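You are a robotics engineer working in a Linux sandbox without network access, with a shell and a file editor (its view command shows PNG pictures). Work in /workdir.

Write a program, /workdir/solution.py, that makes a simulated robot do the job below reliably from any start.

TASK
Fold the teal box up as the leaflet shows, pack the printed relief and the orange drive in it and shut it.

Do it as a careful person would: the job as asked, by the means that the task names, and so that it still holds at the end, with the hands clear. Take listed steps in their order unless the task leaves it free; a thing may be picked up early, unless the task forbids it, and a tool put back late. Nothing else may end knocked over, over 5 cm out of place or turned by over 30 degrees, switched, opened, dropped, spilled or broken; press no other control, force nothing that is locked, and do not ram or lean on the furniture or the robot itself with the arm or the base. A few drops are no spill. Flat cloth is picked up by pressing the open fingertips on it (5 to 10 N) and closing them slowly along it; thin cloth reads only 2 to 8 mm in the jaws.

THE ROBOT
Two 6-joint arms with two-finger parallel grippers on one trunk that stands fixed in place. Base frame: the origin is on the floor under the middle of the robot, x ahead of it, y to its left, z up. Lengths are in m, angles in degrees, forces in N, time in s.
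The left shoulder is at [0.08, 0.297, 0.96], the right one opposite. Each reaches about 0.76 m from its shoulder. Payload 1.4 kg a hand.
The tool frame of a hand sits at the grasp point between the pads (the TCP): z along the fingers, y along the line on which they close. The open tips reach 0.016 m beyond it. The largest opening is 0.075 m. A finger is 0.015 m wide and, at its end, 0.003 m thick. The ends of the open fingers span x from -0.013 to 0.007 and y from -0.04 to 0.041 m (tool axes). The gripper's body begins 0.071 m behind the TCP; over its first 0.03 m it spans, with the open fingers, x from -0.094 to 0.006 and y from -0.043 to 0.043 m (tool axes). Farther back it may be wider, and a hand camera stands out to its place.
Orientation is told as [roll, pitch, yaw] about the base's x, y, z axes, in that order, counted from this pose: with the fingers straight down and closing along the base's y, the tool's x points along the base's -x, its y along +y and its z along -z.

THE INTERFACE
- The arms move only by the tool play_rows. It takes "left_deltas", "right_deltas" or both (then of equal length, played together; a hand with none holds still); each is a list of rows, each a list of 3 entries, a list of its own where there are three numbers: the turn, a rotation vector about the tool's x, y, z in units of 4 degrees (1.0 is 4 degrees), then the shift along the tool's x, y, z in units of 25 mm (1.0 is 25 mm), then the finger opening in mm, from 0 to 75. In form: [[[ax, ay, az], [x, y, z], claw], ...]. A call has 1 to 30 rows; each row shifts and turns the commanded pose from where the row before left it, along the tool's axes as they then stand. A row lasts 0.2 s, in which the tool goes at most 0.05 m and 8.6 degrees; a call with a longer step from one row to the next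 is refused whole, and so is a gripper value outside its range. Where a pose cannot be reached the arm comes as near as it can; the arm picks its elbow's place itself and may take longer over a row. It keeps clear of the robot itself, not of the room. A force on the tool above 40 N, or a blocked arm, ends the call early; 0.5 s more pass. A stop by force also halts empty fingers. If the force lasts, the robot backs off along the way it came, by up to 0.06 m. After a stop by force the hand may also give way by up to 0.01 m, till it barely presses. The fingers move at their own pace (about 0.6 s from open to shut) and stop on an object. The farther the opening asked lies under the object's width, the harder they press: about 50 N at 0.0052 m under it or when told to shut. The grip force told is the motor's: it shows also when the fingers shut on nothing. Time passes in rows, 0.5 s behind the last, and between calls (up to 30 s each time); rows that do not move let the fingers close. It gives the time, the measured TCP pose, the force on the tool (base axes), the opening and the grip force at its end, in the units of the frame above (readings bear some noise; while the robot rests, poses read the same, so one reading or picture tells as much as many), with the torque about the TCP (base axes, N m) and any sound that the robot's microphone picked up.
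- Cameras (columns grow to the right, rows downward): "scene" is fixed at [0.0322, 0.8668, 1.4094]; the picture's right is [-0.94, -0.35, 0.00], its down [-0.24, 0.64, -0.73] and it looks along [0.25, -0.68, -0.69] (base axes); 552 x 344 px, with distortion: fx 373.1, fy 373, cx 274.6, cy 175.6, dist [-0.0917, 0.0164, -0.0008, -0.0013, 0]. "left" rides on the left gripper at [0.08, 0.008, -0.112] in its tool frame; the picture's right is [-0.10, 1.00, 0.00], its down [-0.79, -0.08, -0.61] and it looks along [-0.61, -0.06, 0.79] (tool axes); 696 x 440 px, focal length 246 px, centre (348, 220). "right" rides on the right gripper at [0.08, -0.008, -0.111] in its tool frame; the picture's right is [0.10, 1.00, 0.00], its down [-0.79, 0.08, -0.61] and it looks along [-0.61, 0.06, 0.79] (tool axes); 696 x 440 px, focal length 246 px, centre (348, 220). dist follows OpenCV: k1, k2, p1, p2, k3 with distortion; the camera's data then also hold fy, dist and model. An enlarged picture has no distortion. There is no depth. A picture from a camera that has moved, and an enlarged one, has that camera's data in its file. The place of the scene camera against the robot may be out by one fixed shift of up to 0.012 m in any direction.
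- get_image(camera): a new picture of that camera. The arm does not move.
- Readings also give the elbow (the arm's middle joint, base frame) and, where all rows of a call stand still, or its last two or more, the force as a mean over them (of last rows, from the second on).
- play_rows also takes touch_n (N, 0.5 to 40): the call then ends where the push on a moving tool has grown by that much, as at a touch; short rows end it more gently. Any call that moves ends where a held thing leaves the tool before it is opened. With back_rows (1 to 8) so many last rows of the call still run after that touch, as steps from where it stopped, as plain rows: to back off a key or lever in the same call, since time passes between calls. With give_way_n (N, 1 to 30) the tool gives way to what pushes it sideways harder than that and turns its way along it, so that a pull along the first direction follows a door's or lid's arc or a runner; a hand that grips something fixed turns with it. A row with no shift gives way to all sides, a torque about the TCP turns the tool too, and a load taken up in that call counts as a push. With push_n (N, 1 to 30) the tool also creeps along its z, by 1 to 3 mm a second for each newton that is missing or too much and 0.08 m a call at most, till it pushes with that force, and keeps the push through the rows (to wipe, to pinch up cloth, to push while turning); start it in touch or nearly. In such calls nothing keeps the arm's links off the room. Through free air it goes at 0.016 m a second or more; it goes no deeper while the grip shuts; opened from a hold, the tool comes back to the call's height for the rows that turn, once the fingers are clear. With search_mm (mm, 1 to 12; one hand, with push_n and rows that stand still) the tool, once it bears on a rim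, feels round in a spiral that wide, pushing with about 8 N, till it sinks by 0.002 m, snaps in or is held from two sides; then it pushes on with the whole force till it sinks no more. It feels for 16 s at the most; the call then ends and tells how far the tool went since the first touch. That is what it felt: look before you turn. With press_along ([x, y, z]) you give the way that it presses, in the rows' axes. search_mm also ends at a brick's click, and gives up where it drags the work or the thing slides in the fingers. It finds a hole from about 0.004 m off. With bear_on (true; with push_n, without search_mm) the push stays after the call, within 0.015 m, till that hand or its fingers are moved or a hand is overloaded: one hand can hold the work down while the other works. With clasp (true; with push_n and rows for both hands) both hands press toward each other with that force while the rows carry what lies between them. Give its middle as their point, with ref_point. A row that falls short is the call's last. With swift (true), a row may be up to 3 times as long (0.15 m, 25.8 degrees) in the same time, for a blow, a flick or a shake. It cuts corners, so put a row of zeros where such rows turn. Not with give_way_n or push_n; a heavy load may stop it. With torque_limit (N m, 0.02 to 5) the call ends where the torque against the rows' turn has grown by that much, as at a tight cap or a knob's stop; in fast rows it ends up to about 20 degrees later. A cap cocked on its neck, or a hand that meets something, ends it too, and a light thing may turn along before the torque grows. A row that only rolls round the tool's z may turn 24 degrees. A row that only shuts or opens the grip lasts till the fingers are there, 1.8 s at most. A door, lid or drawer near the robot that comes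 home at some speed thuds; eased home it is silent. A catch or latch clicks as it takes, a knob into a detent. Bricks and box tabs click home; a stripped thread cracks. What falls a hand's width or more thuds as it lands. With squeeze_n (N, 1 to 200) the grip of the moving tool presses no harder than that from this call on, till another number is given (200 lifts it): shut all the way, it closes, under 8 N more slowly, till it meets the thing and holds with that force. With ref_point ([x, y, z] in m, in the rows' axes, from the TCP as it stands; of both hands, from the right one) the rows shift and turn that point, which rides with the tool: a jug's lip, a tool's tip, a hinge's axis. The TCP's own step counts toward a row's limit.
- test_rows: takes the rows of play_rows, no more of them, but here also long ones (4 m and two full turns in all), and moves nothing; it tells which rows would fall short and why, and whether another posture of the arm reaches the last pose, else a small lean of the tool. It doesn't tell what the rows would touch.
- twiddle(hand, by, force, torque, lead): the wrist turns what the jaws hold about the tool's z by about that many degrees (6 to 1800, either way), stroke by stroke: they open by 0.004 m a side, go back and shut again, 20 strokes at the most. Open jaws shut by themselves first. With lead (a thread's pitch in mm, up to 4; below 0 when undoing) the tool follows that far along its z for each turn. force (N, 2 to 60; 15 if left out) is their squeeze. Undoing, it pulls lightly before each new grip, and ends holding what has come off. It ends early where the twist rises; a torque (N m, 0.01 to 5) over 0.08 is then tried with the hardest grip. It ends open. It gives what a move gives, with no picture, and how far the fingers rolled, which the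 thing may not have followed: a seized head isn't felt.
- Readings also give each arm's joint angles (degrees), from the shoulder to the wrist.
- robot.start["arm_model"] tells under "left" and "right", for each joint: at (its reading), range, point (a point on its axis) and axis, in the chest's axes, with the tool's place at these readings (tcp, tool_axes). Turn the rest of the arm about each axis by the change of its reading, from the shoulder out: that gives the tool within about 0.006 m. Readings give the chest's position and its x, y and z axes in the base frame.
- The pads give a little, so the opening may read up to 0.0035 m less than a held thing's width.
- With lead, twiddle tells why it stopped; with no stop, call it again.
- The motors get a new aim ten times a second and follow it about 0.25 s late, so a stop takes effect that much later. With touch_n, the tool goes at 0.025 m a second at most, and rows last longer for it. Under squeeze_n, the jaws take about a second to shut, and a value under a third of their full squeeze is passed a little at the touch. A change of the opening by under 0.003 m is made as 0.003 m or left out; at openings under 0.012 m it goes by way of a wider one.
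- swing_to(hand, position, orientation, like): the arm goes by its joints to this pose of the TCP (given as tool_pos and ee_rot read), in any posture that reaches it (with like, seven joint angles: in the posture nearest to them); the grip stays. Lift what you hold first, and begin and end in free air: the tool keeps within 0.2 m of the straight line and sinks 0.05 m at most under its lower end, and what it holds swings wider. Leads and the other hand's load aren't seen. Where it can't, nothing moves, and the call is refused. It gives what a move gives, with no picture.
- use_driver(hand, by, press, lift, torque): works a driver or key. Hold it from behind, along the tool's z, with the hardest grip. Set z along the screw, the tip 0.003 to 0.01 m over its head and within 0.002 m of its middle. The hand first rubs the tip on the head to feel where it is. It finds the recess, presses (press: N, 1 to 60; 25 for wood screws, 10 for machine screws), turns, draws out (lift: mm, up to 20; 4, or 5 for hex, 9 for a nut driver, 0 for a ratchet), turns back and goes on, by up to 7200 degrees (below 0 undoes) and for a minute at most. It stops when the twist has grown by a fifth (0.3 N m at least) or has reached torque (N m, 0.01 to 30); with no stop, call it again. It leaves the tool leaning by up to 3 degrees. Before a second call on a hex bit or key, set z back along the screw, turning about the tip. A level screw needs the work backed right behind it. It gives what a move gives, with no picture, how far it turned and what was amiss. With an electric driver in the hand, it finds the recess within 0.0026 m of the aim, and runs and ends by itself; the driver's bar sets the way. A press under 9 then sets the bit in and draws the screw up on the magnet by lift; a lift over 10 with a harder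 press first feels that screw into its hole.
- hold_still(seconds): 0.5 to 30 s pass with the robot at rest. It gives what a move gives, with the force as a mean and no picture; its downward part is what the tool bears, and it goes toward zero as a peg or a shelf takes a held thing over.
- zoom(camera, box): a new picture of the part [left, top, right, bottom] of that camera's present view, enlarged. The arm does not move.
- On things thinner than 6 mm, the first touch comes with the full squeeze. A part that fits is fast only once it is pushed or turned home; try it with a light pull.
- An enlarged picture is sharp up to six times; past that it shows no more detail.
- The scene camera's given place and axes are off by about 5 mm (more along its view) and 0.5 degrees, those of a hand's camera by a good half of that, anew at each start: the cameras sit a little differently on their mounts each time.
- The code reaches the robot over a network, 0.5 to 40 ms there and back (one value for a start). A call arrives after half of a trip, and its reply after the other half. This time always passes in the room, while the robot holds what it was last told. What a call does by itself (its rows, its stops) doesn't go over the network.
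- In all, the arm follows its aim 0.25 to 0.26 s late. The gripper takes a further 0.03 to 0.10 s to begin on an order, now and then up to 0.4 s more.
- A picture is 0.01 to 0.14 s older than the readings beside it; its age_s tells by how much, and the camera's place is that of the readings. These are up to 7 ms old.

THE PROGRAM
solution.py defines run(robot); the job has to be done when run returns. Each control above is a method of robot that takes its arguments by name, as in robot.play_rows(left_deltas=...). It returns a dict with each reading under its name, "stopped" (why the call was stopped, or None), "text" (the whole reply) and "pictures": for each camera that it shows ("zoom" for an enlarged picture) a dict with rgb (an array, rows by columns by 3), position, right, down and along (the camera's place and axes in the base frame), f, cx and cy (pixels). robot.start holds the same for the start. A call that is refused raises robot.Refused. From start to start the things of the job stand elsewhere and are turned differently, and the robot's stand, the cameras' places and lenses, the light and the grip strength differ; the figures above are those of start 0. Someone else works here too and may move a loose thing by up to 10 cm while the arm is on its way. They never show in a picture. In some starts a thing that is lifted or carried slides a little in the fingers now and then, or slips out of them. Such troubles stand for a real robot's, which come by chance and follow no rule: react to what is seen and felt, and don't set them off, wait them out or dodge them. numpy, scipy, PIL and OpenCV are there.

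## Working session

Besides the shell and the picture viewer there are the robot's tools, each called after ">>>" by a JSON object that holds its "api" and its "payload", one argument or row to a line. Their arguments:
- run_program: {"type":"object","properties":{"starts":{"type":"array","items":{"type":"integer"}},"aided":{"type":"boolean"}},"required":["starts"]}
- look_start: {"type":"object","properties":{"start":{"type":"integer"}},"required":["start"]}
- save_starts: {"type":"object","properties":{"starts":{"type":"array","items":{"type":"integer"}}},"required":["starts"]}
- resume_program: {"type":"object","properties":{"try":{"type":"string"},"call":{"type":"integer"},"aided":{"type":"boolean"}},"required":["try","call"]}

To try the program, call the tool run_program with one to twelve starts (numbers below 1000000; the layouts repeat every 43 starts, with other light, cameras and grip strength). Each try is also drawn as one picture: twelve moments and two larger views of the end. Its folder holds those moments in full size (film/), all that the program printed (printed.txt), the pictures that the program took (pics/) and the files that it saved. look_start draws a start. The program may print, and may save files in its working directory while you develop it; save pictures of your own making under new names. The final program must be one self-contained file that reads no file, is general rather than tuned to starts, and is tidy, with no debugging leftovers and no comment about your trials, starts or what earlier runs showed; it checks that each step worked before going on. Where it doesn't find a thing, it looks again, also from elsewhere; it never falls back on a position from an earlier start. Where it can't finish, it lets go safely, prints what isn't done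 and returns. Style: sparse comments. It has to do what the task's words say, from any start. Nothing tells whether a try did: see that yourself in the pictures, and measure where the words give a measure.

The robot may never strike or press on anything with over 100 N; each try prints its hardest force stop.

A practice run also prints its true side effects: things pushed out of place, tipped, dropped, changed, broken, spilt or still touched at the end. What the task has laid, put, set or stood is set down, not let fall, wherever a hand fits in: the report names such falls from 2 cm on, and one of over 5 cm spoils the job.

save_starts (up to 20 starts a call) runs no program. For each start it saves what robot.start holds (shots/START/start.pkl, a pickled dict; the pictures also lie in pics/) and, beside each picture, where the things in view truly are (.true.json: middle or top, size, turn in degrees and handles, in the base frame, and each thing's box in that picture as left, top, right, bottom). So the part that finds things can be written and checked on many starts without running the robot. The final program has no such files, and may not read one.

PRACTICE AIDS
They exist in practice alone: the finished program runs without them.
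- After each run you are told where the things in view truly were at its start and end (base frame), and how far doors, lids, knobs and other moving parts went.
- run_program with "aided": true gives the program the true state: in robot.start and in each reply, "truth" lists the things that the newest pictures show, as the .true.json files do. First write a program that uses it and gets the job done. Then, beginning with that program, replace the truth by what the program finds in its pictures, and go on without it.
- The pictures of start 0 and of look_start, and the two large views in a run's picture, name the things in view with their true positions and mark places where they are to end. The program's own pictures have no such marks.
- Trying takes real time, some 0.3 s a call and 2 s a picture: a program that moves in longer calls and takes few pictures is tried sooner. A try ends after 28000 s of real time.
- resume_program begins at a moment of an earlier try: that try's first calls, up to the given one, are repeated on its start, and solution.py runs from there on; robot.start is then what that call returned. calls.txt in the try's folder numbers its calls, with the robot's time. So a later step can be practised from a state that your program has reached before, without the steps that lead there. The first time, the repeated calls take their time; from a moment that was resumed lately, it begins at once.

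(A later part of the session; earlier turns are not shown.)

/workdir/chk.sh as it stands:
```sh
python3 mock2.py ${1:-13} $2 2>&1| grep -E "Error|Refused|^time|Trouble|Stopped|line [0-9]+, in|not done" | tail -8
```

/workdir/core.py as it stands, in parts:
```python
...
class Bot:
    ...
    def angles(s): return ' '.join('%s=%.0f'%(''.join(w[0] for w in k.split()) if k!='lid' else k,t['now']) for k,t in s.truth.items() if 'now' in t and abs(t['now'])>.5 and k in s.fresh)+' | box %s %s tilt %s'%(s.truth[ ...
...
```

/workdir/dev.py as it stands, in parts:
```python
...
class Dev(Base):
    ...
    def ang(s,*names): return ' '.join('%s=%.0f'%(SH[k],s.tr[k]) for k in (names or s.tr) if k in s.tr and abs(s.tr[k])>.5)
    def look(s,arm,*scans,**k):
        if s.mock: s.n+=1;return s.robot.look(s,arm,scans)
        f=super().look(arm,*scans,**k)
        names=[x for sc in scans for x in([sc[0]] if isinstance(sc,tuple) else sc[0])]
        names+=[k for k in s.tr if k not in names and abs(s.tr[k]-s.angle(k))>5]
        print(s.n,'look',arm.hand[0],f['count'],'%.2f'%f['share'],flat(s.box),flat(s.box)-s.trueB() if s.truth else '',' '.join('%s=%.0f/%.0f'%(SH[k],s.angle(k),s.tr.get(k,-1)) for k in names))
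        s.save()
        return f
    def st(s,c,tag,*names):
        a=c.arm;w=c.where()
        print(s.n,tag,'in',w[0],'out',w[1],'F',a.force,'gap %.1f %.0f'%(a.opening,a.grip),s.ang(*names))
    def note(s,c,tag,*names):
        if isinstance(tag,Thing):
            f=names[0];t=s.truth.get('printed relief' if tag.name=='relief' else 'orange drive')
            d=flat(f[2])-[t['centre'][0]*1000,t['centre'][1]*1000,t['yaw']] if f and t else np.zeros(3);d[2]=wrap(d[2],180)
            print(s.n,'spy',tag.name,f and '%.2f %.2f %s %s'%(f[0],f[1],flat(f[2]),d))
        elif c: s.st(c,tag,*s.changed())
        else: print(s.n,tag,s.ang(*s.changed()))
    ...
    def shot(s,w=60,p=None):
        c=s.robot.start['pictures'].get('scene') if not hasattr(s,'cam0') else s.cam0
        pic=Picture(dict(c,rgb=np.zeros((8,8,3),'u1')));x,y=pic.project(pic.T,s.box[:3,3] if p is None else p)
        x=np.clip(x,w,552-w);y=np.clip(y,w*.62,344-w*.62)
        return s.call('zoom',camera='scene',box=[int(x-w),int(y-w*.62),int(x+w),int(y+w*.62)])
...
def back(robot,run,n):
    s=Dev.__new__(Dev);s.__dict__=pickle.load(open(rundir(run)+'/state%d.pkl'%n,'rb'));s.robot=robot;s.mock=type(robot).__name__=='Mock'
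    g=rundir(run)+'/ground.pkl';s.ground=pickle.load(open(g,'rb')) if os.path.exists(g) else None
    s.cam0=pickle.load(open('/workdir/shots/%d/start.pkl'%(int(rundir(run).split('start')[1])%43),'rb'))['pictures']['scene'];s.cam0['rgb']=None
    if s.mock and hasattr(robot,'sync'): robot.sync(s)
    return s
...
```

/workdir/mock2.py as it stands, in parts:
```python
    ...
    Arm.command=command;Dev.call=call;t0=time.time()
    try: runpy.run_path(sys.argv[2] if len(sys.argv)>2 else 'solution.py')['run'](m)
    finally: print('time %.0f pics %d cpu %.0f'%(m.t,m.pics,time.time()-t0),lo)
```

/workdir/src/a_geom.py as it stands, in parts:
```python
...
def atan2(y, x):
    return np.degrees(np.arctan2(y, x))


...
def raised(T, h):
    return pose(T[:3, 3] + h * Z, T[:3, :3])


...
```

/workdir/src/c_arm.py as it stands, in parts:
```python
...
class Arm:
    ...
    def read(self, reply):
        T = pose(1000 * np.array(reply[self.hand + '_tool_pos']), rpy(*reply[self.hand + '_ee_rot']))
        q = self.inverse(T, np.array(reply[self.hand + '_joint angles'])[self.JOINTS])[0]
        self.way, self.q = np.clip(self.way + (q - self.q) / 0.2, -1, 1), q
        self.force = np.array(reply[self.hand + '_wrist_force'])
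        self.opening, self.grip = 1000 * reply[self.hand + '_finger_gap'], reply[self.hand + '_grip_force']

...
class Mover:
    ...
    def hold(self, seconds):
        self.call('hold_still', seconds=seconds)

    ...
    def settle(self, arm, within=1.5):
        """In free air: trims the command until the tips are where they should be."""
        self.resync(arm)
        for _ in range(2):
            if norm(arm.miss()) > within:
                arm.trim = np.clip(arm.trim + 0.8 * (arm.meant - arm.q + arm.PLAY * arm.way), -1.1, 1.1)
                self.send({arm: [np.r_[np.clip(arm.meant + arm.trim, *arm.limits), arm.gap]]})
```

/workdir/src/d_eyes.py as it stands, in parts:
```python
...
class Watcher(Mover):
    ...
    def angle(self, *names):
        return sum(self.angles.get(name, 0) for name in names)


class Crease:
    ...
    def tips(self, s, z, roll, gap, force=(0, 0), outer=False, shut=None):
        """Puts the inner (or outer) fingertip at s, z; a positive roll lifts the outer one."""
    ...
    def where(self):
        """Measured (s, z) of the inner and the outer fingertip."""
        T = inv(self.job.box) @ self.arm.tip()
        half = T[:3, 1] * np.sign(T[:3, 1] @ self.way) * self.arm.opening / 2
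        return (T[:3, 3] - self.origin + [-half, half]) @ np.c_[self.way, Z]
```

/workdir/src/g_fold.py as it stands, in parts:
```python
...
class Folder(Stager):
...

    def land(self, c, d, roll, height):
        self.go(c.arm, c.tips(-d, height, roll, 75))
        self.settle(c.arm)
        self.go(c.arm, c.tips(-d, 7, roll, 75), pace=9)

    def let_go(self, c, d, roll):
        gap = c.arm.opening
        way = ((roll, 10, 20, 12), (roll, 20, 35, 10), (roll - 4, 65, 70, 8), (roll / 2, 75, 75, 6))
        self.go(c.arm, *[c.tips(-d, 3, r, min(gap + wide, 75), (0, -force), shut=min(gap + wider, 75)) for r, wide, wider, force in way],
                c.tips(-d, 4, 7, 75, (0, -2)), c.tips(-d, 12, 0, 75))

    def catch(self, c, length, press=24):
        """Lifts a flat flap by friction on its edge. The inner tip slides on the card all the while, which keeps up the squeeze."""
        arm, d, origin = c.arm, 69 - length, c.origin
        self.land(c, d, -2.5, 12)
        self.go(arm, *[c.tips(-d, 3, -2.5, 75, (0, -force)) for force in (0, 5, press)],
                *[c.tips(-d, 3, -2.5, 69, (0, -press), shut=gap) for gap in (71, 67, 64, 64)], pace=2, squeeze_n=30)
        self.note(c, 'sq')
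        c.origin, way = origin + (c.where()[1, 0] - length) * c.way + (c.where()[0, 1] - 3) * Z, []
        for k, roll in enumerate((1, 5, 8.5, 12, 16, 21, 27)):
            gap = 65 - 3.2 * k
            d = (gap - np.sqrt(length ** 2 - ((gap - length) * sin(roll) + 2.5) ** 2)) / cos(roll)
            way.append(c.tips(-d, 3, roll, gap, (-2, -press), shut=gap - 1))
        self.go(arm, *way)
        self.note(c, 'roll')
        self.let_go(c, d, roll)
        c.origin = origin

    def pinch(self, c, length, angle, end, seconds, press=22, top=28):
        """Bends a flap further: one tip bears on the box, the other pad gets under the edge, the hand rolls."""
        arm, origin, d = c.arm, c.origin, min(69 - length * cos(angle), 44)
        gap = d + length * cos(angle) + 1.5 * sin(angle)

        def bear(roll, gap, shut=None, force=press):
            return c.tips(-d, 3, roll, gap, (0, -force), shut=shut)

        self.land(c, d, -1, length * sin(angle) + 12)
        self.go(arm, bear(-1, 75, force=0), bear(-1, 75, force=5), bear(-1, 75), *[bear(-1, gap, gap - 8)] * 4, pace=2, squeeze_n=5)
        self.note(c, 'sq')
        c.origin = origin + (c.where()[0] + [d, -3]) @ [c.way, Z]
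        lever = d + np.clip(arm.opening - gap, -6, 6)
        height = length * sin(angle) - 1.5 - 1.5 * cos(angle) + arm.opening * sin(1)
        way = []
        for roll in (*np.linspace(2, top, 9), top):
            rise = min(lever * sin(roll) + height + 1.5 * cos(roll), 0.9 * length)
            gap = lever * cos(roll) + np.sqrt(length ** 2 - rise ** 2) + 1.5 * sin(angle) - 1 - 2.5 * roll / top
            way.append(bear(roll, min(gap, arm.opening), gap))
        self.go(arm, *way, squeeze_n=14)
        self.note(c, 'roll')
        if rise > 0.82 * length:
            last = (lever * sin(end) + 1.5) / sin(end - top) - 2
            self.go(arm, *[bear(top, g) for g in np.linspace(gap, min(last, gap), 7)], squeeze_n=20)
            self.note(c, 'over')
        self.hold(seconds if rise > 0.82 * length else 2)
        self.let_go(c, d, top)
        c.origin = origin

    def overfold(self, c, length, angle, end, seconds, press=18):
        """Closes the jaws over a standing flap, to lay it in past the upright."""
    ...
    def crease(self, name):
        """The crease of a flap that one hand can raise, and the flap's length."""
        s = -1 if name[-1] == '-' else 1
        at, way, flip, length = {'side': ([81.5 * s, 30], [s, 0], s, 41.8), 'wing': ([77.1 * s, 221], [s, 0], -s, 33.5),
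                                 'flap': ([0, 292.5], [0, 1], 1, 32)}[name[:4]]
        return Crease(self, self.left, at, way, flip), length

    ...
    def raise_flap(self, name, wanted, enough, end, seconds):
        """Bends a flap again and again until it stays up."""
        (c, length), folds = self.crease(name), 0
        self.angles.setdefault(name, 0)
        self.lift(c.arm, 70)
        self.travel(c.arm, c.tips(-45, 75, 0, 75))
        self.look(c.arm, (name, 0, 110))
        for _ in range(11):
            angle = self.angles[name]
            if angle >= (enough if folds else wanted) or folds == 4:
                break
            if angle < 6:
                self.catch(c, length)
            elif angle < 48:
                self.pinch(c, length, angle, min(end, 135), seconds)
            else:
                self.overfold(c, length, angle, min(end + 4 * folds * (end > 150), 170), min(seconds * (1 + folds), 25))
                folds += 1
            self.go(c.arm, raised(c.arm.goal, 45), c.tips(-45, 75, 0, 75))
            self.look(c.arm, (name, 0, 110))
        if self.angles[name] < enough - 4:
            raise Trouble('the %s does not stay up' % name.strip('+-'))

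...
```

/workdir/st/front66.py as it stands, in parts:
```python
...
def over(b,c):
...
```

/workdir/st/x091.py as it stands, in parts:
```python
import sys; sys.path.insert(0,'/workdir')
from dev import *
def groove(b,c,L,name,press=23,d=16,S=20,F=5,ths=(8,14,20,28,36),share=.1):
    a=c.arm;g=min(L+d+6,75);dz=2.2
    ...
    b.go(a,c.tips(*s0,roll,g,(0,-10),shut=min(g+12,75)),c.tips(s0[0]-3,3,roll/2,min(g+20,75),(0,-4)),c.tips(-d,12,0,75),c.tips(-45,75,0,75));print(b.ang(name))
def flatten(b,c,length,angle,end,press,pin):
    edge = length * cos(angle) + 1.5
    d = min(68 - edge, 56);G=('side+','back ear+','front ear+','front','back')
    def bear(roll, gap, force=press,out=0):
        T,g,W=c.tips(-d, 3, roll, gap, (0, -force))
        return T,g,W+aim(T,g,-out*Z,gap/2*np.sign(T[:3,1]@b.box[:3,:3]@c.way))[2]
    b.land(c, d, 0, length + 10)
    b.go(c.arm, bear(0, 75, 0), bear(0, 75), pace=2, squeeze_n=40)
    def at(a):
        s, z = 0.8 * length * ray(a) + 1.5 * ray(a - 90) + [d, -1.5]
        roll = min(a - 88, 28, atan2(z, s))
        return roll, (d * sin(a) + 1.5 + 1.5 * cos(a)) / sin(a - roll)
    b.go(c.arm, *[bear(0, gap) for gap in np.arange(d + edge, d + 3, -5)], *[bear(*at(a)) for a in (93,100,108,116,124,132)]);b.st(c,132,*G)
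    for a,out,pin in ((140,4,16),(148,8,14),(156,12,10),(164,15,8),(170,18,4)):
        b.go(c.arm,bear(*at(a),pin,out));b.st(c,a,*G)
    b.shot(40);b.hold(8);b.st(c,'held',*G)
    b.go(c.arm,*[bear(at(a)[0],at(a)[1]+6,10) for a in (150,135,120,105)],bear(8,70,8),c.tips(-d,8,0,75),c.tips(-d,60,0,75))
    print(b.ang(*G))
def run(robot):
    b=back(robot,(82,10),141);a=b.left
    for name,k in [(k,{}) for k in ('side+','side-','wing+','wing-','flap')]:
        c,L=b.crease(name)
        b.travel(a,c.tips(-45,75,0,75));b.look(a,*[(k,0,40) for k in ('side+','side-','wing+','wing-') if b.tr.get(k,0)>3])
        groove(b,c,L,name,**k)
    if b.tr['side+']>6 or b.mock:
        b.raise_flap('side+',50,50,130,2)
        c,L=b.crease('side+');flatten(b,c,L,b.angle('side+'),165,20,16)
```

View /workdir/v/m.png

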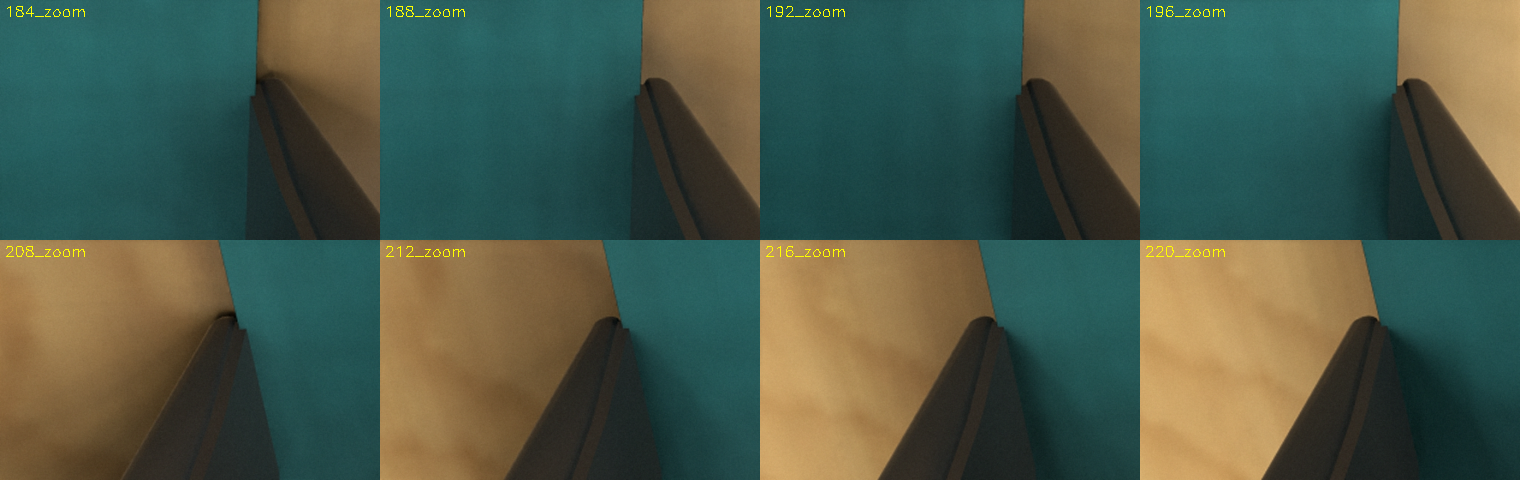

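```bash
cd /workdir
python3 - <<'E'
s=open('src/g_fold.py').read()
i=s.index('    def catch(');j=s.index('    def pinch(')
s=s[:i]+'''    def catch(self, c, length, attempt, d=17, press=23):
        """Lifts a flat flap by friction on its edge, with the outer tip just down on the table."""
        arm, origin, gap = c.arm, c.origin, length + d
        squeeze, drop = ((16, 2.2), (14, 2.7), (17, 1.8), (13, 3.1))[attempt % 4]
        tilt = -atan2(drop, gap + 6)
        self.land(c, d, tilt, 14, gap + 6)
        self.go(arm, *[c.tips(-d, 3, tilt, gap + 6, (0, -force)) for force in (0, 5, press)], pace=2)
        inner, outer = c.where()
        c.origin = origin + (inner + [d, -3]) @ [c.way, Z]
        tilt = -atan2(2 * drop - (inner - outer)[1], gap + 3)
        self.go(arm, c.tips(-d, 3, tilt, gap + 6, (-5, -press)), *[c.tips(-d, 3, tilt, gap, (-5, -press), shut=length)] * 4, squeeze_n=squeeze)
        self.note(c, 'sq')
        c.origin = origin + (c.where()[0] + [d, -3]) @ [c.way, Z]
        self.go(arm, *[c.tips(-d, 3, roll, arm.opening, (-5, -press), shut=length) for roll in (0, 3, 6, 9, 12, 15, 18, 21, 24)])
        self.note(c, 'roll')
        self.let_go(c, d, 24)
        c.origin = origin

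'''+s[j:]
s=s.replace('''    def land(self, c, d, roll, height):
        self.go(c.arm, c.tips(-d, height, roll, 75))
        self.settle(c.arm)
        self.go(c.arm, c.tips(-d, 7, roll, 75), pace=9)''','''    def land(self, c, d, roll, height, gap=75):
        self.go(c.arm, c.tips(-d, height, roll, gap))
        self.settle(c.arm)
        self.go(c.arm, c.tips(-d, 7, roll, gap), pace=9)''')
s=s.replace("for _ in range(11):\n            angle = self.angles[name]","for attempt in range(14):\n            angle = self.angles[name]").replace("self.catch(c, length)","self.catch(c, length, attempt)")
open('src/g_fold.py','w').write(s)
x=open('st/x091.py').read()
f=x[x.index('def flatten'):x.index('def run')]
open('solution.py','w').write('''import sys; sys.path.insert(0,'/workdir')
from dev import *
'''+f+'''def run(robot):
    b=back(robot,(82,10),141);a=b.left
    b.raise_flap('side+',45,45,130,2)
    c,L=b.crease('side+');flatten(b,c,L,b.angle('side+'),165,20,16)
''')
E
sh chk.sh 10
```

```text
time 37 pics 2 cpu 0 {}
```

>>> {"api": "resume_program", "payload": {
  "try": "runs/082_start10",
  "call": 141,
  "aided": true
}}

```text
start 10: the program ran to its end; ended at 344 s after 51 calls; force stops 0; side effects: none; picture: runs/095_start10/film.png
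truly, at the start (base frame, m): teal box middle [0.447, -0.016, 0.741], turned -27.0 degrees; printed relief middle [0.389, -0.267, 0.752], turned 79.0 degrees; teal box inside top [0.448, -0.014, 0.743], turned -27.0 degrees; orange drive middle [0.628, -0.201, 0.749], turned -34.0 degrees; teal box inner wall middle [0.376, -0.157, 0.741], turned to 0.0 degrees (shut 90.0, open 0.0); teal box wall top middle [0.387, -0.135, 0.741], turned to -0.0 degrees (shut 90.0, open 0.0); teal box front wall middle [0.398, -0.113, 0.741], turned to -0.0 degrees (shut 90.0, open 0.0); teal box left front ear middle [0.306, -0.068, 0.741], turned to -0.0 degrees (shut 90.0, open 0.0); teal box right front ear middle [0.489, -0.161, 0.741], turned to -0.0 degrees (shut 90.0, open 0.0); teal box left lid wing middle [0.46, 0.217, 0.741], turned to 0.0 degrees (shut 90.0, open 0.0); teal box left side middle [0.355, 0.03, 0.741], turned to 0.0 degrees (shut 90.0, open 0.0); teal box right side middle [0.539, -0.062, 0.741], turned to 0.0 degrees (shut 90.0, open 0.0); teal box left back ear middle [0.404, 0.126, 0.741], turned to 0.0 degrees (shut 90.0, open 0.0); teal box lid flap middle [0.587, 0.261, 0.741], turned to 0.0 degrees (shut 90.0, open 0.0); teal box lid middle [0.542, 0.173, 0.741], turned to 0.0 degrees (shut 90.0, open 0.0); teal box back wall middle [0.496, 0.081, 0.741], turned to -0.0 degrees (shut 90.0, open 0.0)
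truly, at the end (base frame, m): teal box middle [0.352, 0.141, 0.741], turned -9.0 degrees; printed relief middle [0.389, -0.267, 0.752], turned 79.0 degrees; teal box inside top [0.353, 0.143, 0.743], turned -9.0 degrees; orange drive middle [0.628, -0.201, 0.749], turned -34.0 degrees; teal box right side middle [0.437, 0.128, 0.763], turned to 79.7 degrees (shut 90.0, open 0.0); teal box right back ear middle [0.454, 0.234, 0.762], turned to -0.7 degrees (shut 90.0, open 0.0); teal box back wall middle [0.369, 0.248, 0.741], turned to -0.0 degrees (shut 90.0, open 0.0); teal box right front ear middle [0.42, 0.019, 0.763], turned to -0.7 degrees (shut 90.0, open 0.0); teal box front wall middle [0.336, 0.034, 0.742], turned to 0.4 degrees (shut 90.0, open 0.0); teal box right lid wing middle [0.478, 0.338, 0.742], turned to 0.3 degrees (shut 90.0, open 0.0); teal box wall top middle [0.332, 0.009, 0.742], turned to -0.0 degrees (shut 90.0, open 0.0); teal box left side middle [0.25, 0.157, 0.742], turned to 0.1 degrees (shut 90.0, open 0.0); teal box lid middle [0.385, 0.35, 0.741], turned to 0.0 degrees (shut 90.0, open 0.0); teal box left back ear middle [0.267, 0.263, 0.742], turned to 0.1 degrees (shut 90.0, open 0.0); teal box inner wall middle [0.328, -0.015, 0.742], turned to -0.0 degrees (shut 90.0, open 0.0); teal box left front ear middle [0.233, 0.048, 0.742], turned to 0.5 degrees (shut 90.0, open 0.0)
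truly, parts that move: teal box inner wall turns from 90 (shut) to 0 (open) degrees: 0 at the start, 0 to 0 on the way, -0 at the end; teal box wall top turns from 90 (shut) to 0 (open) degrees: -0 at the start, -0 to -0 on the way, -0 at the end; teal box front wall turns from 90 (shut) to 0 (open) degrees: -0 at the start, -0 to 0.5 on the way, 0.4 at the end; teal box left front ear turns from 90 (shut) to 0 (open) degrees: -0 at the start, -0 to 0.5 on the way, 0.5 at the end; teal box right front ear turns from 90 (shut) to 0 (open) degrees: -0 at the start, -6.7 to -0 on the way, -0.7 at the end; teal box left lid wing turns from 90 (shut) to 0 (open) degrees: 0 at the start, 0 to 0 on the way, 0 at the end; teal box left side turns from 90 (shut) to 0 (open) degrees: 0 at the start, 0 to 0.1 on the way, 0.1 at the end; teal box right side turns from 90 (shut) to 0 (open) degrees: 0 at the start, 0 to 137.7 on the way, 79.7 at the end
141 >> raise_flap side+ t=261
144 look l 238 0.92 [374.5 136.6  -7.2] [ 3.5 -1.4 -0.2] s+=1/0
148 sq in [-14.5   2.6] out [42.5  0.6] F [ 3.3  0.2 23. ] gap 57.0 12 
149 roll in [-13.4   3.2] out [27.1 20.7] F [ 3.2 -0.2 12.8] gap 44.1 0 s+=10
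152 look l 228 0.93 [375.6 135.4  -7.4] [ 3.6 -2.6 -0.4] s+=8/10
157 sq in [-21.    2.6] out [42.7  1.9] F [ 0.3  1.  17.8] gap 63.7 10 
158 roll in [-25.6   2.5] out [23.  28.1] F [ 0.   0.3 16.5] gap 54.9 0 s+=53
162 look l 225 0.91 [375.4 135.5  -7.3] [ 3.4 -2.5 -0.3] s+=23/26
165 sq in [-26.    2.4] out [39.7  1.6] F [-1.5  0.5 21.8] gap 65.7 6 s+=26
166 roll in [-30.3   1.9] out [15.9 26.1] F [ 1.  -0.7 19. ] gap 52.2 0 s+=73
170 look l 219 0.89 [374.2 135.7  -7.5] [ 2.2 -2.3 -0.5] s+=36/38
173 sq in [-31.9   2.6] out [30.3  1.4] F [-1.3  1.  21. ] gap 62.2 4 s+=48
174 roll in [-36.5   2.6] out [ 1.8 22.5] F [-0.4  0.4 18.3] gap 43.1 0 s+=100
175 over in [-31.    2.9] out [-10.5  14.1] F [ 1.6 -0.2 13.5] gap 23.4 3 s+=120
179 look l 191 0.89 [372.8 136.1  -7.2] [ 2.8 -1.9 -0.2] s+=65/66
184 132 in [-46.7   1.7] out [-12.9  19.4] F [ 0.3  0.3 20.5] gap 38.2 1 s+=127
185 140 in [-45.4   1.9] out [-15.1  18. ] F [ 1.9 -0.1 17.5] gap 34.3 0 s+=133
186 148 in [-42.9   1.9] out [-15.8  16.8] F [-0.1  0.5 15.6] gap 30.9 4 s+=136 be+=-3 fe+=-3
187 156 in [-38.6   3.1] out [-16.2  15.9] F [ 2.9 -0.5 12.7] gap 25.8 4 s+=138 be+=-7 fe+=-7
188 164 in [-39.6   2.4] out [-21.9  12.3] F [ 3.6  0.2 11.8] gap 20.3 3 s+=137 be+=-6 fe+=-6
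189 170 in [-34.8   3.4] out [-18.1  10.3] F [-0.4  0.1 18.9] gap 18.1 5 s+=137 be+=-6 fe+=-6
191 held in [-35.6   3.1] out [-18.8  10. ] F [ 0.3 -0.4 16.9] gap 18.1 4 s+=136 be+=-5 fe+=-5
s+=80 be+=-1 fe+=-1
```

```bash
cd /workdir && cat > solution.py <<'E'
import sys; sys.path.insert(0,'/workdir')
from dev import *
def run(robot):
    b=back(robot,(95,10),179);a=b.left;c,L=b.crease('side+');G=('side+','back ear+','front ear+')
    b.look(a,('side+',0,110))
    b.overfold(c,L,b.angle('side+'),135,1)
    b.go(a,raised(a.goal,45),c.tips(-45,75,0,75));b.look(a,('side+',0,110))
    d=min(70-L*cos(b.angle('side+')),60);press=20
    def bear(roll, gap, force=press,F=0):
        return c.tips(-d, 3, roll, gap, (-F, -force))
    b.land(c, d, 0, L + 10)
    b.go(a, bear(0, 75, 0), bear(0, 75), pace=2, squeeze_n=40)
    def at(k): return min(k-88,29),(d*sin(k)+1.5+1.5*cos(k))/sin(k-min(k-88,29))
    b.go(a, *[bear(0, gap) for gap in np.arange(70, d + 3, -5)], *[bear(*at(k),F=3) for k in (93,100,108,116,124,130,136)]);b.st(c,136,*G)
    w=c.where();r=norm(w[1]-[0,1.5]);k0=atan2(w[1,1]-1.5,w[1,0]);print(r,k0)
    for dk in (3,6,9,12,15,19,24):
        p=w[1]+r*(ray(k0+dk)-ray(k0));span=p-w[0]
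        T,g,W=c.tips(*p,atan2(span[1],span[0])-1,norm(span),(-5,-22),outer=True)
        b.go(a,(T,g,W*np.r_[1,1,1,[.5]*3]));b.st(c,dk,*G)
    b.shot(40);b.hold(8);b.st(c,'held',*G)
    b.go(c.arm,*[bear(at(a)[0],at(a)[1]+6,10) for a in (140,135,120,105)],bear(8,70,8),c.tips(-d,8,0,75),c.tips(-d,60,0,75))
    print(b.ang(*G))
E
sh chk.sh 10
```

```text
time 35 pics 2 cpu 0 {}
```

>>> {"api": "resume_program", "payload": {
  "try": "runs/095_start10",
  "call": 179,
  "aided": true
}}

```text
start 10: the program ran to its end; ended at 359 s after 25 calls; force stops 0; side effects: none; picture: runs/096_start10/film.png
truly, at the start (base frame, m): teal box middle [0.447, -0.016, 0.741], turned -27.0 degrees; printed relief middle [0.389, -0.267, 0.752], turned 79.0 degrees; teal box inside top [0.448, -0.014, 0.743], turned -27.0 degrees; orange drive middle [0.628, -0.201, 0.749], turned -34.0 degrees; teal box inner wall middle [0.376, -0.157, 0.741], turned to 0.0 degrees (shut 90.0, open 0.0); teal box wall top middle [0.387, -0.135, 0.741], turned to -0.0 degrees (shut 90.0, open 0.0); teal box front wall middle [0.398, -0.113, 0.741], turned to -0.0 degrees (shut 90.0, open 0.0); teal box left front ear middle [0.306, -0.068, 0.741], turned to -0.0 degrees (shut 90.0, open 0.0); teal box right front ear middle [0.489, -0.161, 0.741], turned to -0.0 degrees (shut 90.0, open 0.0); teal box left lid wing middle [0.46, 0.217, 0.741], turned to 0.0 degrees (shut 90.0, open 0.0); teal box left side middle [0.355, 0.03, 0.741], turned to 0.0 degrees (shut 90.0, open 0.0); teal box right side middle [0.539, -0.062, 0.741], turned to 0.0 degrees (shut 90.0, open 0.0); teal box left back ear middle [0.404, 0.126, 0.741], turned to 0.0 degrees (shut 90.0,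 open 0.0); teal box lid flap middle [0.587, 0.261, 0.741], turned to 0.0 degrees (shut 90.0, open 0.0); teal box lid middle [0.542, 0.173, 0.741], turned to 0.0 degrees (shut 90.0, open 0.0); teal box back wall middle [0.496, 0.081, 0.741], turned to -0.0 degrees (shut 90.0, open 0.0)
truly, at the end (base frame, m): teal box middle [0.367, 0.138, 0.741], turned -7.0 degrees; printed relief middle [0.389, -0.267, 0.752], turned 79.0 degrees; teal box inside top [0.367, 0.14, 0.743], turned -7.0 degrees; orange drive middle [0.628, -0.201, 0.749], turned -34.0 degrees; teal box right side middle [0.449, 0.128, 0.763], turned to 85.5 degrees (shut 90.0, open 0.0); teal box right back ear middle [0.465, 0.234, 0.763], turned to -5.4 degrees (shut 90.0, open 0.0); teal box back wall middle [0.38, 0.246, 0.742], turned to 0.1 degrees (shut 90.0, open 0.0); teal box right front ear middle [0.438, 0.018, 0.763], turned to -4.8 degrees (shut 90.0, open 0.0); teal box front wall middle [0.354, 0.031, 0.742], turned to 0.5 degrees (shut 90.0, open 0.0); teal box left side middle [0.265, 0.151, 0.742], turned to 0.2 degrees (shut 90.0, open 0.0); teal box wall top middle [0.351, 0.006, 0.742], turned to -0.0 degrees (shut 90.0, open 0.0); teal box right lid wing middle [0.486, 0.339, 0.742], turned to 0.2 degrees (shut 90.0, open 0.0); teal box left back ear middle [0.278, 0.258, 0.742], turned to 0.1 degrees (shut 90.0, open 0.0); teal box lid middle [0.393, 0.348, 0.742], turned to -0.1 degrees (shut 90.0, open 0.0); teal box inner wall middle [0.347, -0.018, 0.742], turned to -0.0 degrees (shut 90.0, open 0.0); teal box left front ear middle [0.251, 0.041, 0.742], turned to 0.4 degrees (shut 90.0, open 0.0)
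truly, parts that move: teal box inner wall turns from 90 (shut) to 0 (open) degrees: 0 at the start, 0 to 0 on the way, -0 at the end; teal box wall top turns from 90 (shut) to 0 (open) degrees: -0 at the start, -0 to -0 on the way, -0 at the end; teal box front wall turns from 90 (shut) to 0 (open) degrees: -0 at the start, -0 to 0.5 on the way, 0.5 at the end; teal box left front ear turns from 90 (shut) to 0 (open) degrees: -0 at the start, -0 to 0.4 on the way, 0.4 at the end; teal box right front ear turns from 90 (shut) to 0 (open) degrees: -0 at the start, -16.8 to -0 on the way, -4.8 at the end; teal box left lid wing turns from 90 (shut) to 0 (open) degrees: 0 at the start, 0 to 0 on the way, 0 at the end; teal box left side turns from 90 (shut) to 0 (open) degrees: 0 at the start, 0 to 0.2 on the way, 0.2 at the end; teal box right side turns from 90 (shut) to 0 (open) degrees: 0 at the start, 0 to 143.8 on the way, 85.5 at the end
180 look l 194 0.91 [372.9 136.1  -7.2] [ 2.9 -1.9 -0.2] s+=65/66
185 overfold in [-45.6   2.3] out [-13.7  19.3] F [ 1.2 -0.3 16. ] gap 36.1 1 s+=131
189 look l 187 0.87 [372.5 135.6  -7.1] [ 2.5 -1.4 -0.1] s+=73/74
194 136 in [-56.7   2. ] out [-19.3  22.5] F [ 3.3 -0.2 16. ] gap 42.6 0 s+=133
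28.476537970993796 132.6147181398434
195 3 in [-54.9   3.1] out [-17.   22.7] F [ 2.7 -0.6 11.8] gap 42.6 0 s+=134
196 6 in [-54.    3.3] out [-18.4  21.3] F [ 1.7 -0.5 12.9] gap 39.9 2 s+=136 be+=-4 fe+=-4
197 9 in [-54.1   3.3] out [-18.4  20.8] F [ 2.8  0.4 13. ] gap 39.8 1 s+=137 be+=-5 fe+=-5
198 12 in [-52.    3.8] out [-18.1  19.9] F [ 2.8  0.2 12.3] gap 37.5 4 s+=139 be+=-8 fe+=-8
199 15 in [-52.2   3.7] out [-18.   19.1] F [ 1.9 -1.2 12.5] gap 37.5 4 s+=140 be+=-10 fe+=-10
200 19 in [-51.1   4.1] out [-18.7  17.6] F [ 1.9 -0.2 12.5] gap 35.1 4 s+=142 be+=-12 fe+=-12
201 24 in [-49.7   6.1] out [-18.9  17.3] F [ 1.2 -0.5 14.7] gap 32.8 4 s+=143 be+=-14 fe+=-13
203 held in [-50.3   5.5] out [-19.4  16.7] F [ 1.8 -0.4 13.7] gap 32.8 4 s+=144 be+=-17 fe+=-17
s+=86 be+=-5 fe+=-5
```

```bash
cd /workdir
grep -n -A1 ">> drag" runs/082_start10/printed.txt | grep -v "^--" | cut -c1-110 | head -40; sed -n 150,275p src/b_vision.py
```

```text
18:27 >> drag [385. 140.   0.] t=38
19-35 look l 310 0.96 [378.6 105.6 -15.5] [ 2.6 -1.4 -0.5] 
20:35 >> drag [385. 140.   0.] t=60
21-43 look l 309 0.95 [374.3 129.2 -10.6] [ 3.3 -0.8 -0.6] 
22:43 >> drag [385. 140.   0.] t=76
23-51 look l 293 0.95 [373.7 136.8  -8.3] [ 3.7 -0.2 -0.3] 
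24:51 >> drag [385. 140.   0.] t=91
25-59 look l 267 0.96 [374.1 136.2  -7.9] [ 3.1 -0.8  0.1] 
26:59 >> drag [385. 140.   0.] t=107
27-67 look l 267 0.97 [374.1 136.2  -7.7] [ 3.1 -1.8 -0.7] 
28:67 >> drag [385. 140.   0.] t=122
29-75 look l 270 0.98 [374.2 136.3  -7.6] [ 3.2 -1.7 -0.6] 
30:75 >> drag [385. 140.   0.] t=138
31-83 look l 266 0.98 [374.2 136.7  -7.7] [ 3.2 -1.3 -0.7] 
35:89 >> drag [385. 140.   0.] t=164
36-97 look l 260 0.96 [373.6 136.7  -7.5] [ 2.6 -1.3 -0.5] 
37:97 >> drag [385. 140.   0.] t=177
38-105 look l 268 0.97 [373.9 136.6  -7.4] [ 2.9 -1.4 -0.4] 
39:105 >> drag [385. 140.   0.] t=192
40-113 look l 260 0.96 [375.  137.9  -7.2] [ 4.  -0.1 -0.2] 
41:113 >> drag [385. 140.   0.] t=208
42-121 look l 265 0.97 [375.1 136.9  -7.2] [ 4.1 -1.1 -0.2] 
43:121 >> drag [385. 140.   0.] t=224
44-129 look l 264 0.96 [374.2 137.   -7.1] [ 3.2 -1.  -0.1] 
45:129 >> drag [385. 140.   0.] t=240
46-137 look l 266 0.97 [374.1 137.2  -7.1] [ 3.1 -0.8 -0.1] 
        """The edge points where teal should end in the picture, and the normals out of the teal."""
        P = self.place(F, slice(None))
        px = pic.project(T, P)
        index = np.where(pic.inside(px) & ((P - T[:3, 3]) @ T[:3, 2] > 30))[0]
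        px = px[index]
        along = np.einsum('nij,nj->ni', F[self.panel[index], :3, :3], self.along[index])
        t = pic.project(T, P[index] + along) - px
        n = t[:, ::-1] * [1, -1] / (norm(t, axis=1)[:, None] + 1e-9)
        probes = px + np.array([-2, -0.12, 0.12, 2])[:, None, None] * n
        teal = self.cast(F, T[:3, 3], pic.rays(T, probes).reshape(-1, 3))[1].reshape(4, -1)
        keep = (teal[0] == teal[1]) & (teal[1] != teal[2]) & (teal[2] == teal[3])
        return index[keep], px[keep], (n * np.where(teal[1], 1, -1)[:, None])[keep]

    def slide(self, pic, T, angles, unsure, span):
        """Coarse search for the box's place on the table."""
        F = self.frames(angles)
        index, _, n = self.contour(pic, T, F)
        use = np.where(~self.branch(unsure)[self.panel[index]])[0]
        use = use[::len(use) // 220 + 1]
        P, n = self.place(F, index[use]), n[use]
        coarse = max(span / 40, 1)
        teal, n = cv2.GaussianBlur(pic.teal, (0, 0), 1.3 * coarse ** 1.5), 2.2 * coarse ** 1.5 * n
        steps = np.arange(-span, span + 0.1, 2.5 * coarse)
        grid = np.stack(np.meshgrid(steps, steps, [0.0]), -1).reshape(-1, 1, 3)
        best = (-np.inf, T)
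        for yaw in steps[len(steps) // 2 % 2::2] / 4:
            px = pic.project(T, P @ rot(Z, yaw).T + grid)
            step = sample(teal, px - n) - sample(teal, px + n)
            score = (step * sample(pic.clear, px + n)).sum(1) - 0.02 * (norm(grid[:, 0], axis=1) + 3 * abs(yaw))
            if score.max() > best[0]:
                best = (score.max(), inv(pose(grid[score.argmax(), 0], rot(Z, yaw))) @ T)
        return best[1]

    def scan(self, pic, T, angles, options):
        """Picks the set of hinge angles that paints the picture best."""
        moving = self.branch(options[0])
        frames = [self.frames({**angles, **option}) for option in options]
        region = np.zeros(pic.teal.shape, 'u1')
        for F in frames:
            px = pic.project(T, self.place(F, moving[self.panel]))
            cv2.fillConvexPoly(region, cv2.convexHull(np.clip(px, -2000, 2000).astype('i4')), 1)
        rows, cols = np.nonzero(region * (pic.clear > 0))
        pick = np.random.default_rng(0).permutation(len(rows))[:7000]
        rows, cols = rows[pick], cols[pick]
        rays, seen = pic.rays(T, np.c_[cols, rows]), pic.teal[rows, cols]
        depth, teal = self.cast(frames[0], T[:3, 3], rays, ~moving)
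        costs = []
        for F in frames:
            d, t = self.cast(F, T[:3, 3], rays, moving)
            costs.append(np.abs(np.where(d < depth, t, teal) - seen).sum())
        return options[int(np.argmin(costs))]

    def search(self, pic, T, yaws):
        """The likeliest places of the flat blank in a picture, best first."""
        cell, corner = 5.0, np.array([-100, -600])
        rows, cols = np.mgrid[:300, :230]
        px = pic.project(T, np.dstack([corner[0] + cell * cols, corner[1] + cell * rows, 0 * rows + TABLE]))
        seen = sample((2 * pic.teal - 1) * pic.clear, px).astype('f4')
        found = []
        for yaw in yaws:
            shape = np.zeros((151, 151), 'u1')
            for outline in self.outlines():
                cv2.fillConvexPoly(shape, np.int32(16 * (outline @ rot(Z, yaw)[:2].T / cell + 75)), 1, shift=4)
            pattern = 2 * shape.astype('f4') - cv2.dilate(shape, np.ones((11, 11), 'u1'))
            _, score, _, at = cv2.minMaxLoc(cv2.filter2D(seen, -1, pattern, borderType=cv2.BORDER_CONSTANT))
            found.append((score / shape.sum(), *(corner + cell * np.array(at)), yaw))
        found.sort(reverse=True)
        rivals = [f for f in found if abs(wrap(f[3] - found[0][3])) > 150]
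        return [planar(*f[1:]) for f in found[:1] + rivals[:1] if f[0] > 0.1]

    def edges(self, pic, px, n, reach):
        s = np.arange(-reach - 2, reach + 2.1, 0.5)
        line = px[:, None] + s[:, None] * n[:, None]
        level, teal, clear = sample(pic.level, line), sample(pic.teal, line), sample(pic.clear, line)
        slope = level[:, 2:-4] + level[:, 1:-5] - level[:, 4:-2] - level[:, 5:-1]
        middle, low = slope[:, 1:-1], np.minimum(teal[:, 6:-2], teal[:, 8:])
        peak = (middle >= slope[:, :-2]) & (middle >= slope[:, 2:]) & (middle > 10)
        peak &= (teal[:, :-8] > 0.7) & (low < 0.45) & (clear[:, 8:] > 0.9) & (clear[:, 4:-4] > 0.9)
        i = np.where(peak, np.abs(s[4:-4]), 99).argmin(1)
        k = np.arange(len(px))
        a, b, c = slope[k, i], slope[k, i + 1], slope[k, i + 2]
        offset = s[4:-4][i] + 0.25 * (a - c) / np.minimum(a - 2 * b + c, -1e-3)
        return px + offset[:, None] * n, peak.any(1), clear[:, len(s) // 2 - 4:len(s) // 2 + 5].min(1) > 0.9

    def refine(self, pic, T, angles, loose, reaches, spread=(20, 20, 3, 1, 1, 5)):
        """Fits the camera's place T in the box's frame and the loose hinges to the teal edges."""
        names, angles = list(loose), dict(angles)
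        prior = 1 / np.r_[spread, [loose[k] for k in names]] ** 2
        total = np.zeros(len(prior))
        for reach in reaches:
            F = self.frames(angles)
            index, px, n = self.contour(pic, T, F)
            found, ok, clear = self.edges(pic, px, n, reach)
            index, px, n, found = index[ok], px[ok], n[ok], found[ok]
            P = self.place(F, index)
            moved = [pic.project(shift(0.01 * e) @ T, P) for e in np.eye(6)]
            moved += [pic.project(T, self.place(self.frames({**angles, k: angles.get(k, 0) + 0.01}), index)) for k in names]
            J = np.array([((m - px) * n).sum(1) / 0.01 for m in moved]).T
            r0, x = ((px - found) * n).sum(1), np.zeros(len(prior))
            for _ in range(4):
                r = r0 + J @ x
                w = np.where(self.sharp[index], 1, 0.2) / (1 + (r / (0.25 * reach)) ** 2)
                H = J.T @ (J * w[:, None])
                x = -np.linalg.solve(H + np.diag(prior), J.T @ (w * r0) + prior * total)
            total += x
            T = shift(x[:6]) @ T
            angles.update({k: angles.get(k, 0) + d for k, d in zip(names, x[6:])})
        good = np.abs(r0 + J @ x) < 1
        sd = np.sqrt(np.diag(inv(H + np.diag(prior))))
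        return dict(T=T, angles=angles, count=good.sum(), share=good.sum() / max(clear.sum(), 1), H=H[:6, :6],
                    sd=dict(zip(names, sd[6:])), spread=sd[:6])

    def track(self, pic, T, angles, scans=(), span=15, slack=2.5):
        """scans: lists of options for the hinges that may have moved far."""
        unsure = [k for options in scans for k in options[0]]
        for wide in (span, 20) if span > 40 else (span,):
            T = self.slide(pic, T, angles, unsure, wide)
        loose = {k: slack for k in angles}
        if scans:
            T = self.refine(pic, T, angles, {**loose, **{k: 20 for k in unsure}}, (4, 3))['T']
            for options in scans:
                angles = {**angles, **self.scan(pic, T, angles, options)}
        return self.refine(pic, T, angles, {**loose, **{k: 5 for k in unsure}}, (6, 4, 3, 2, 2))


CARD = Card()
```

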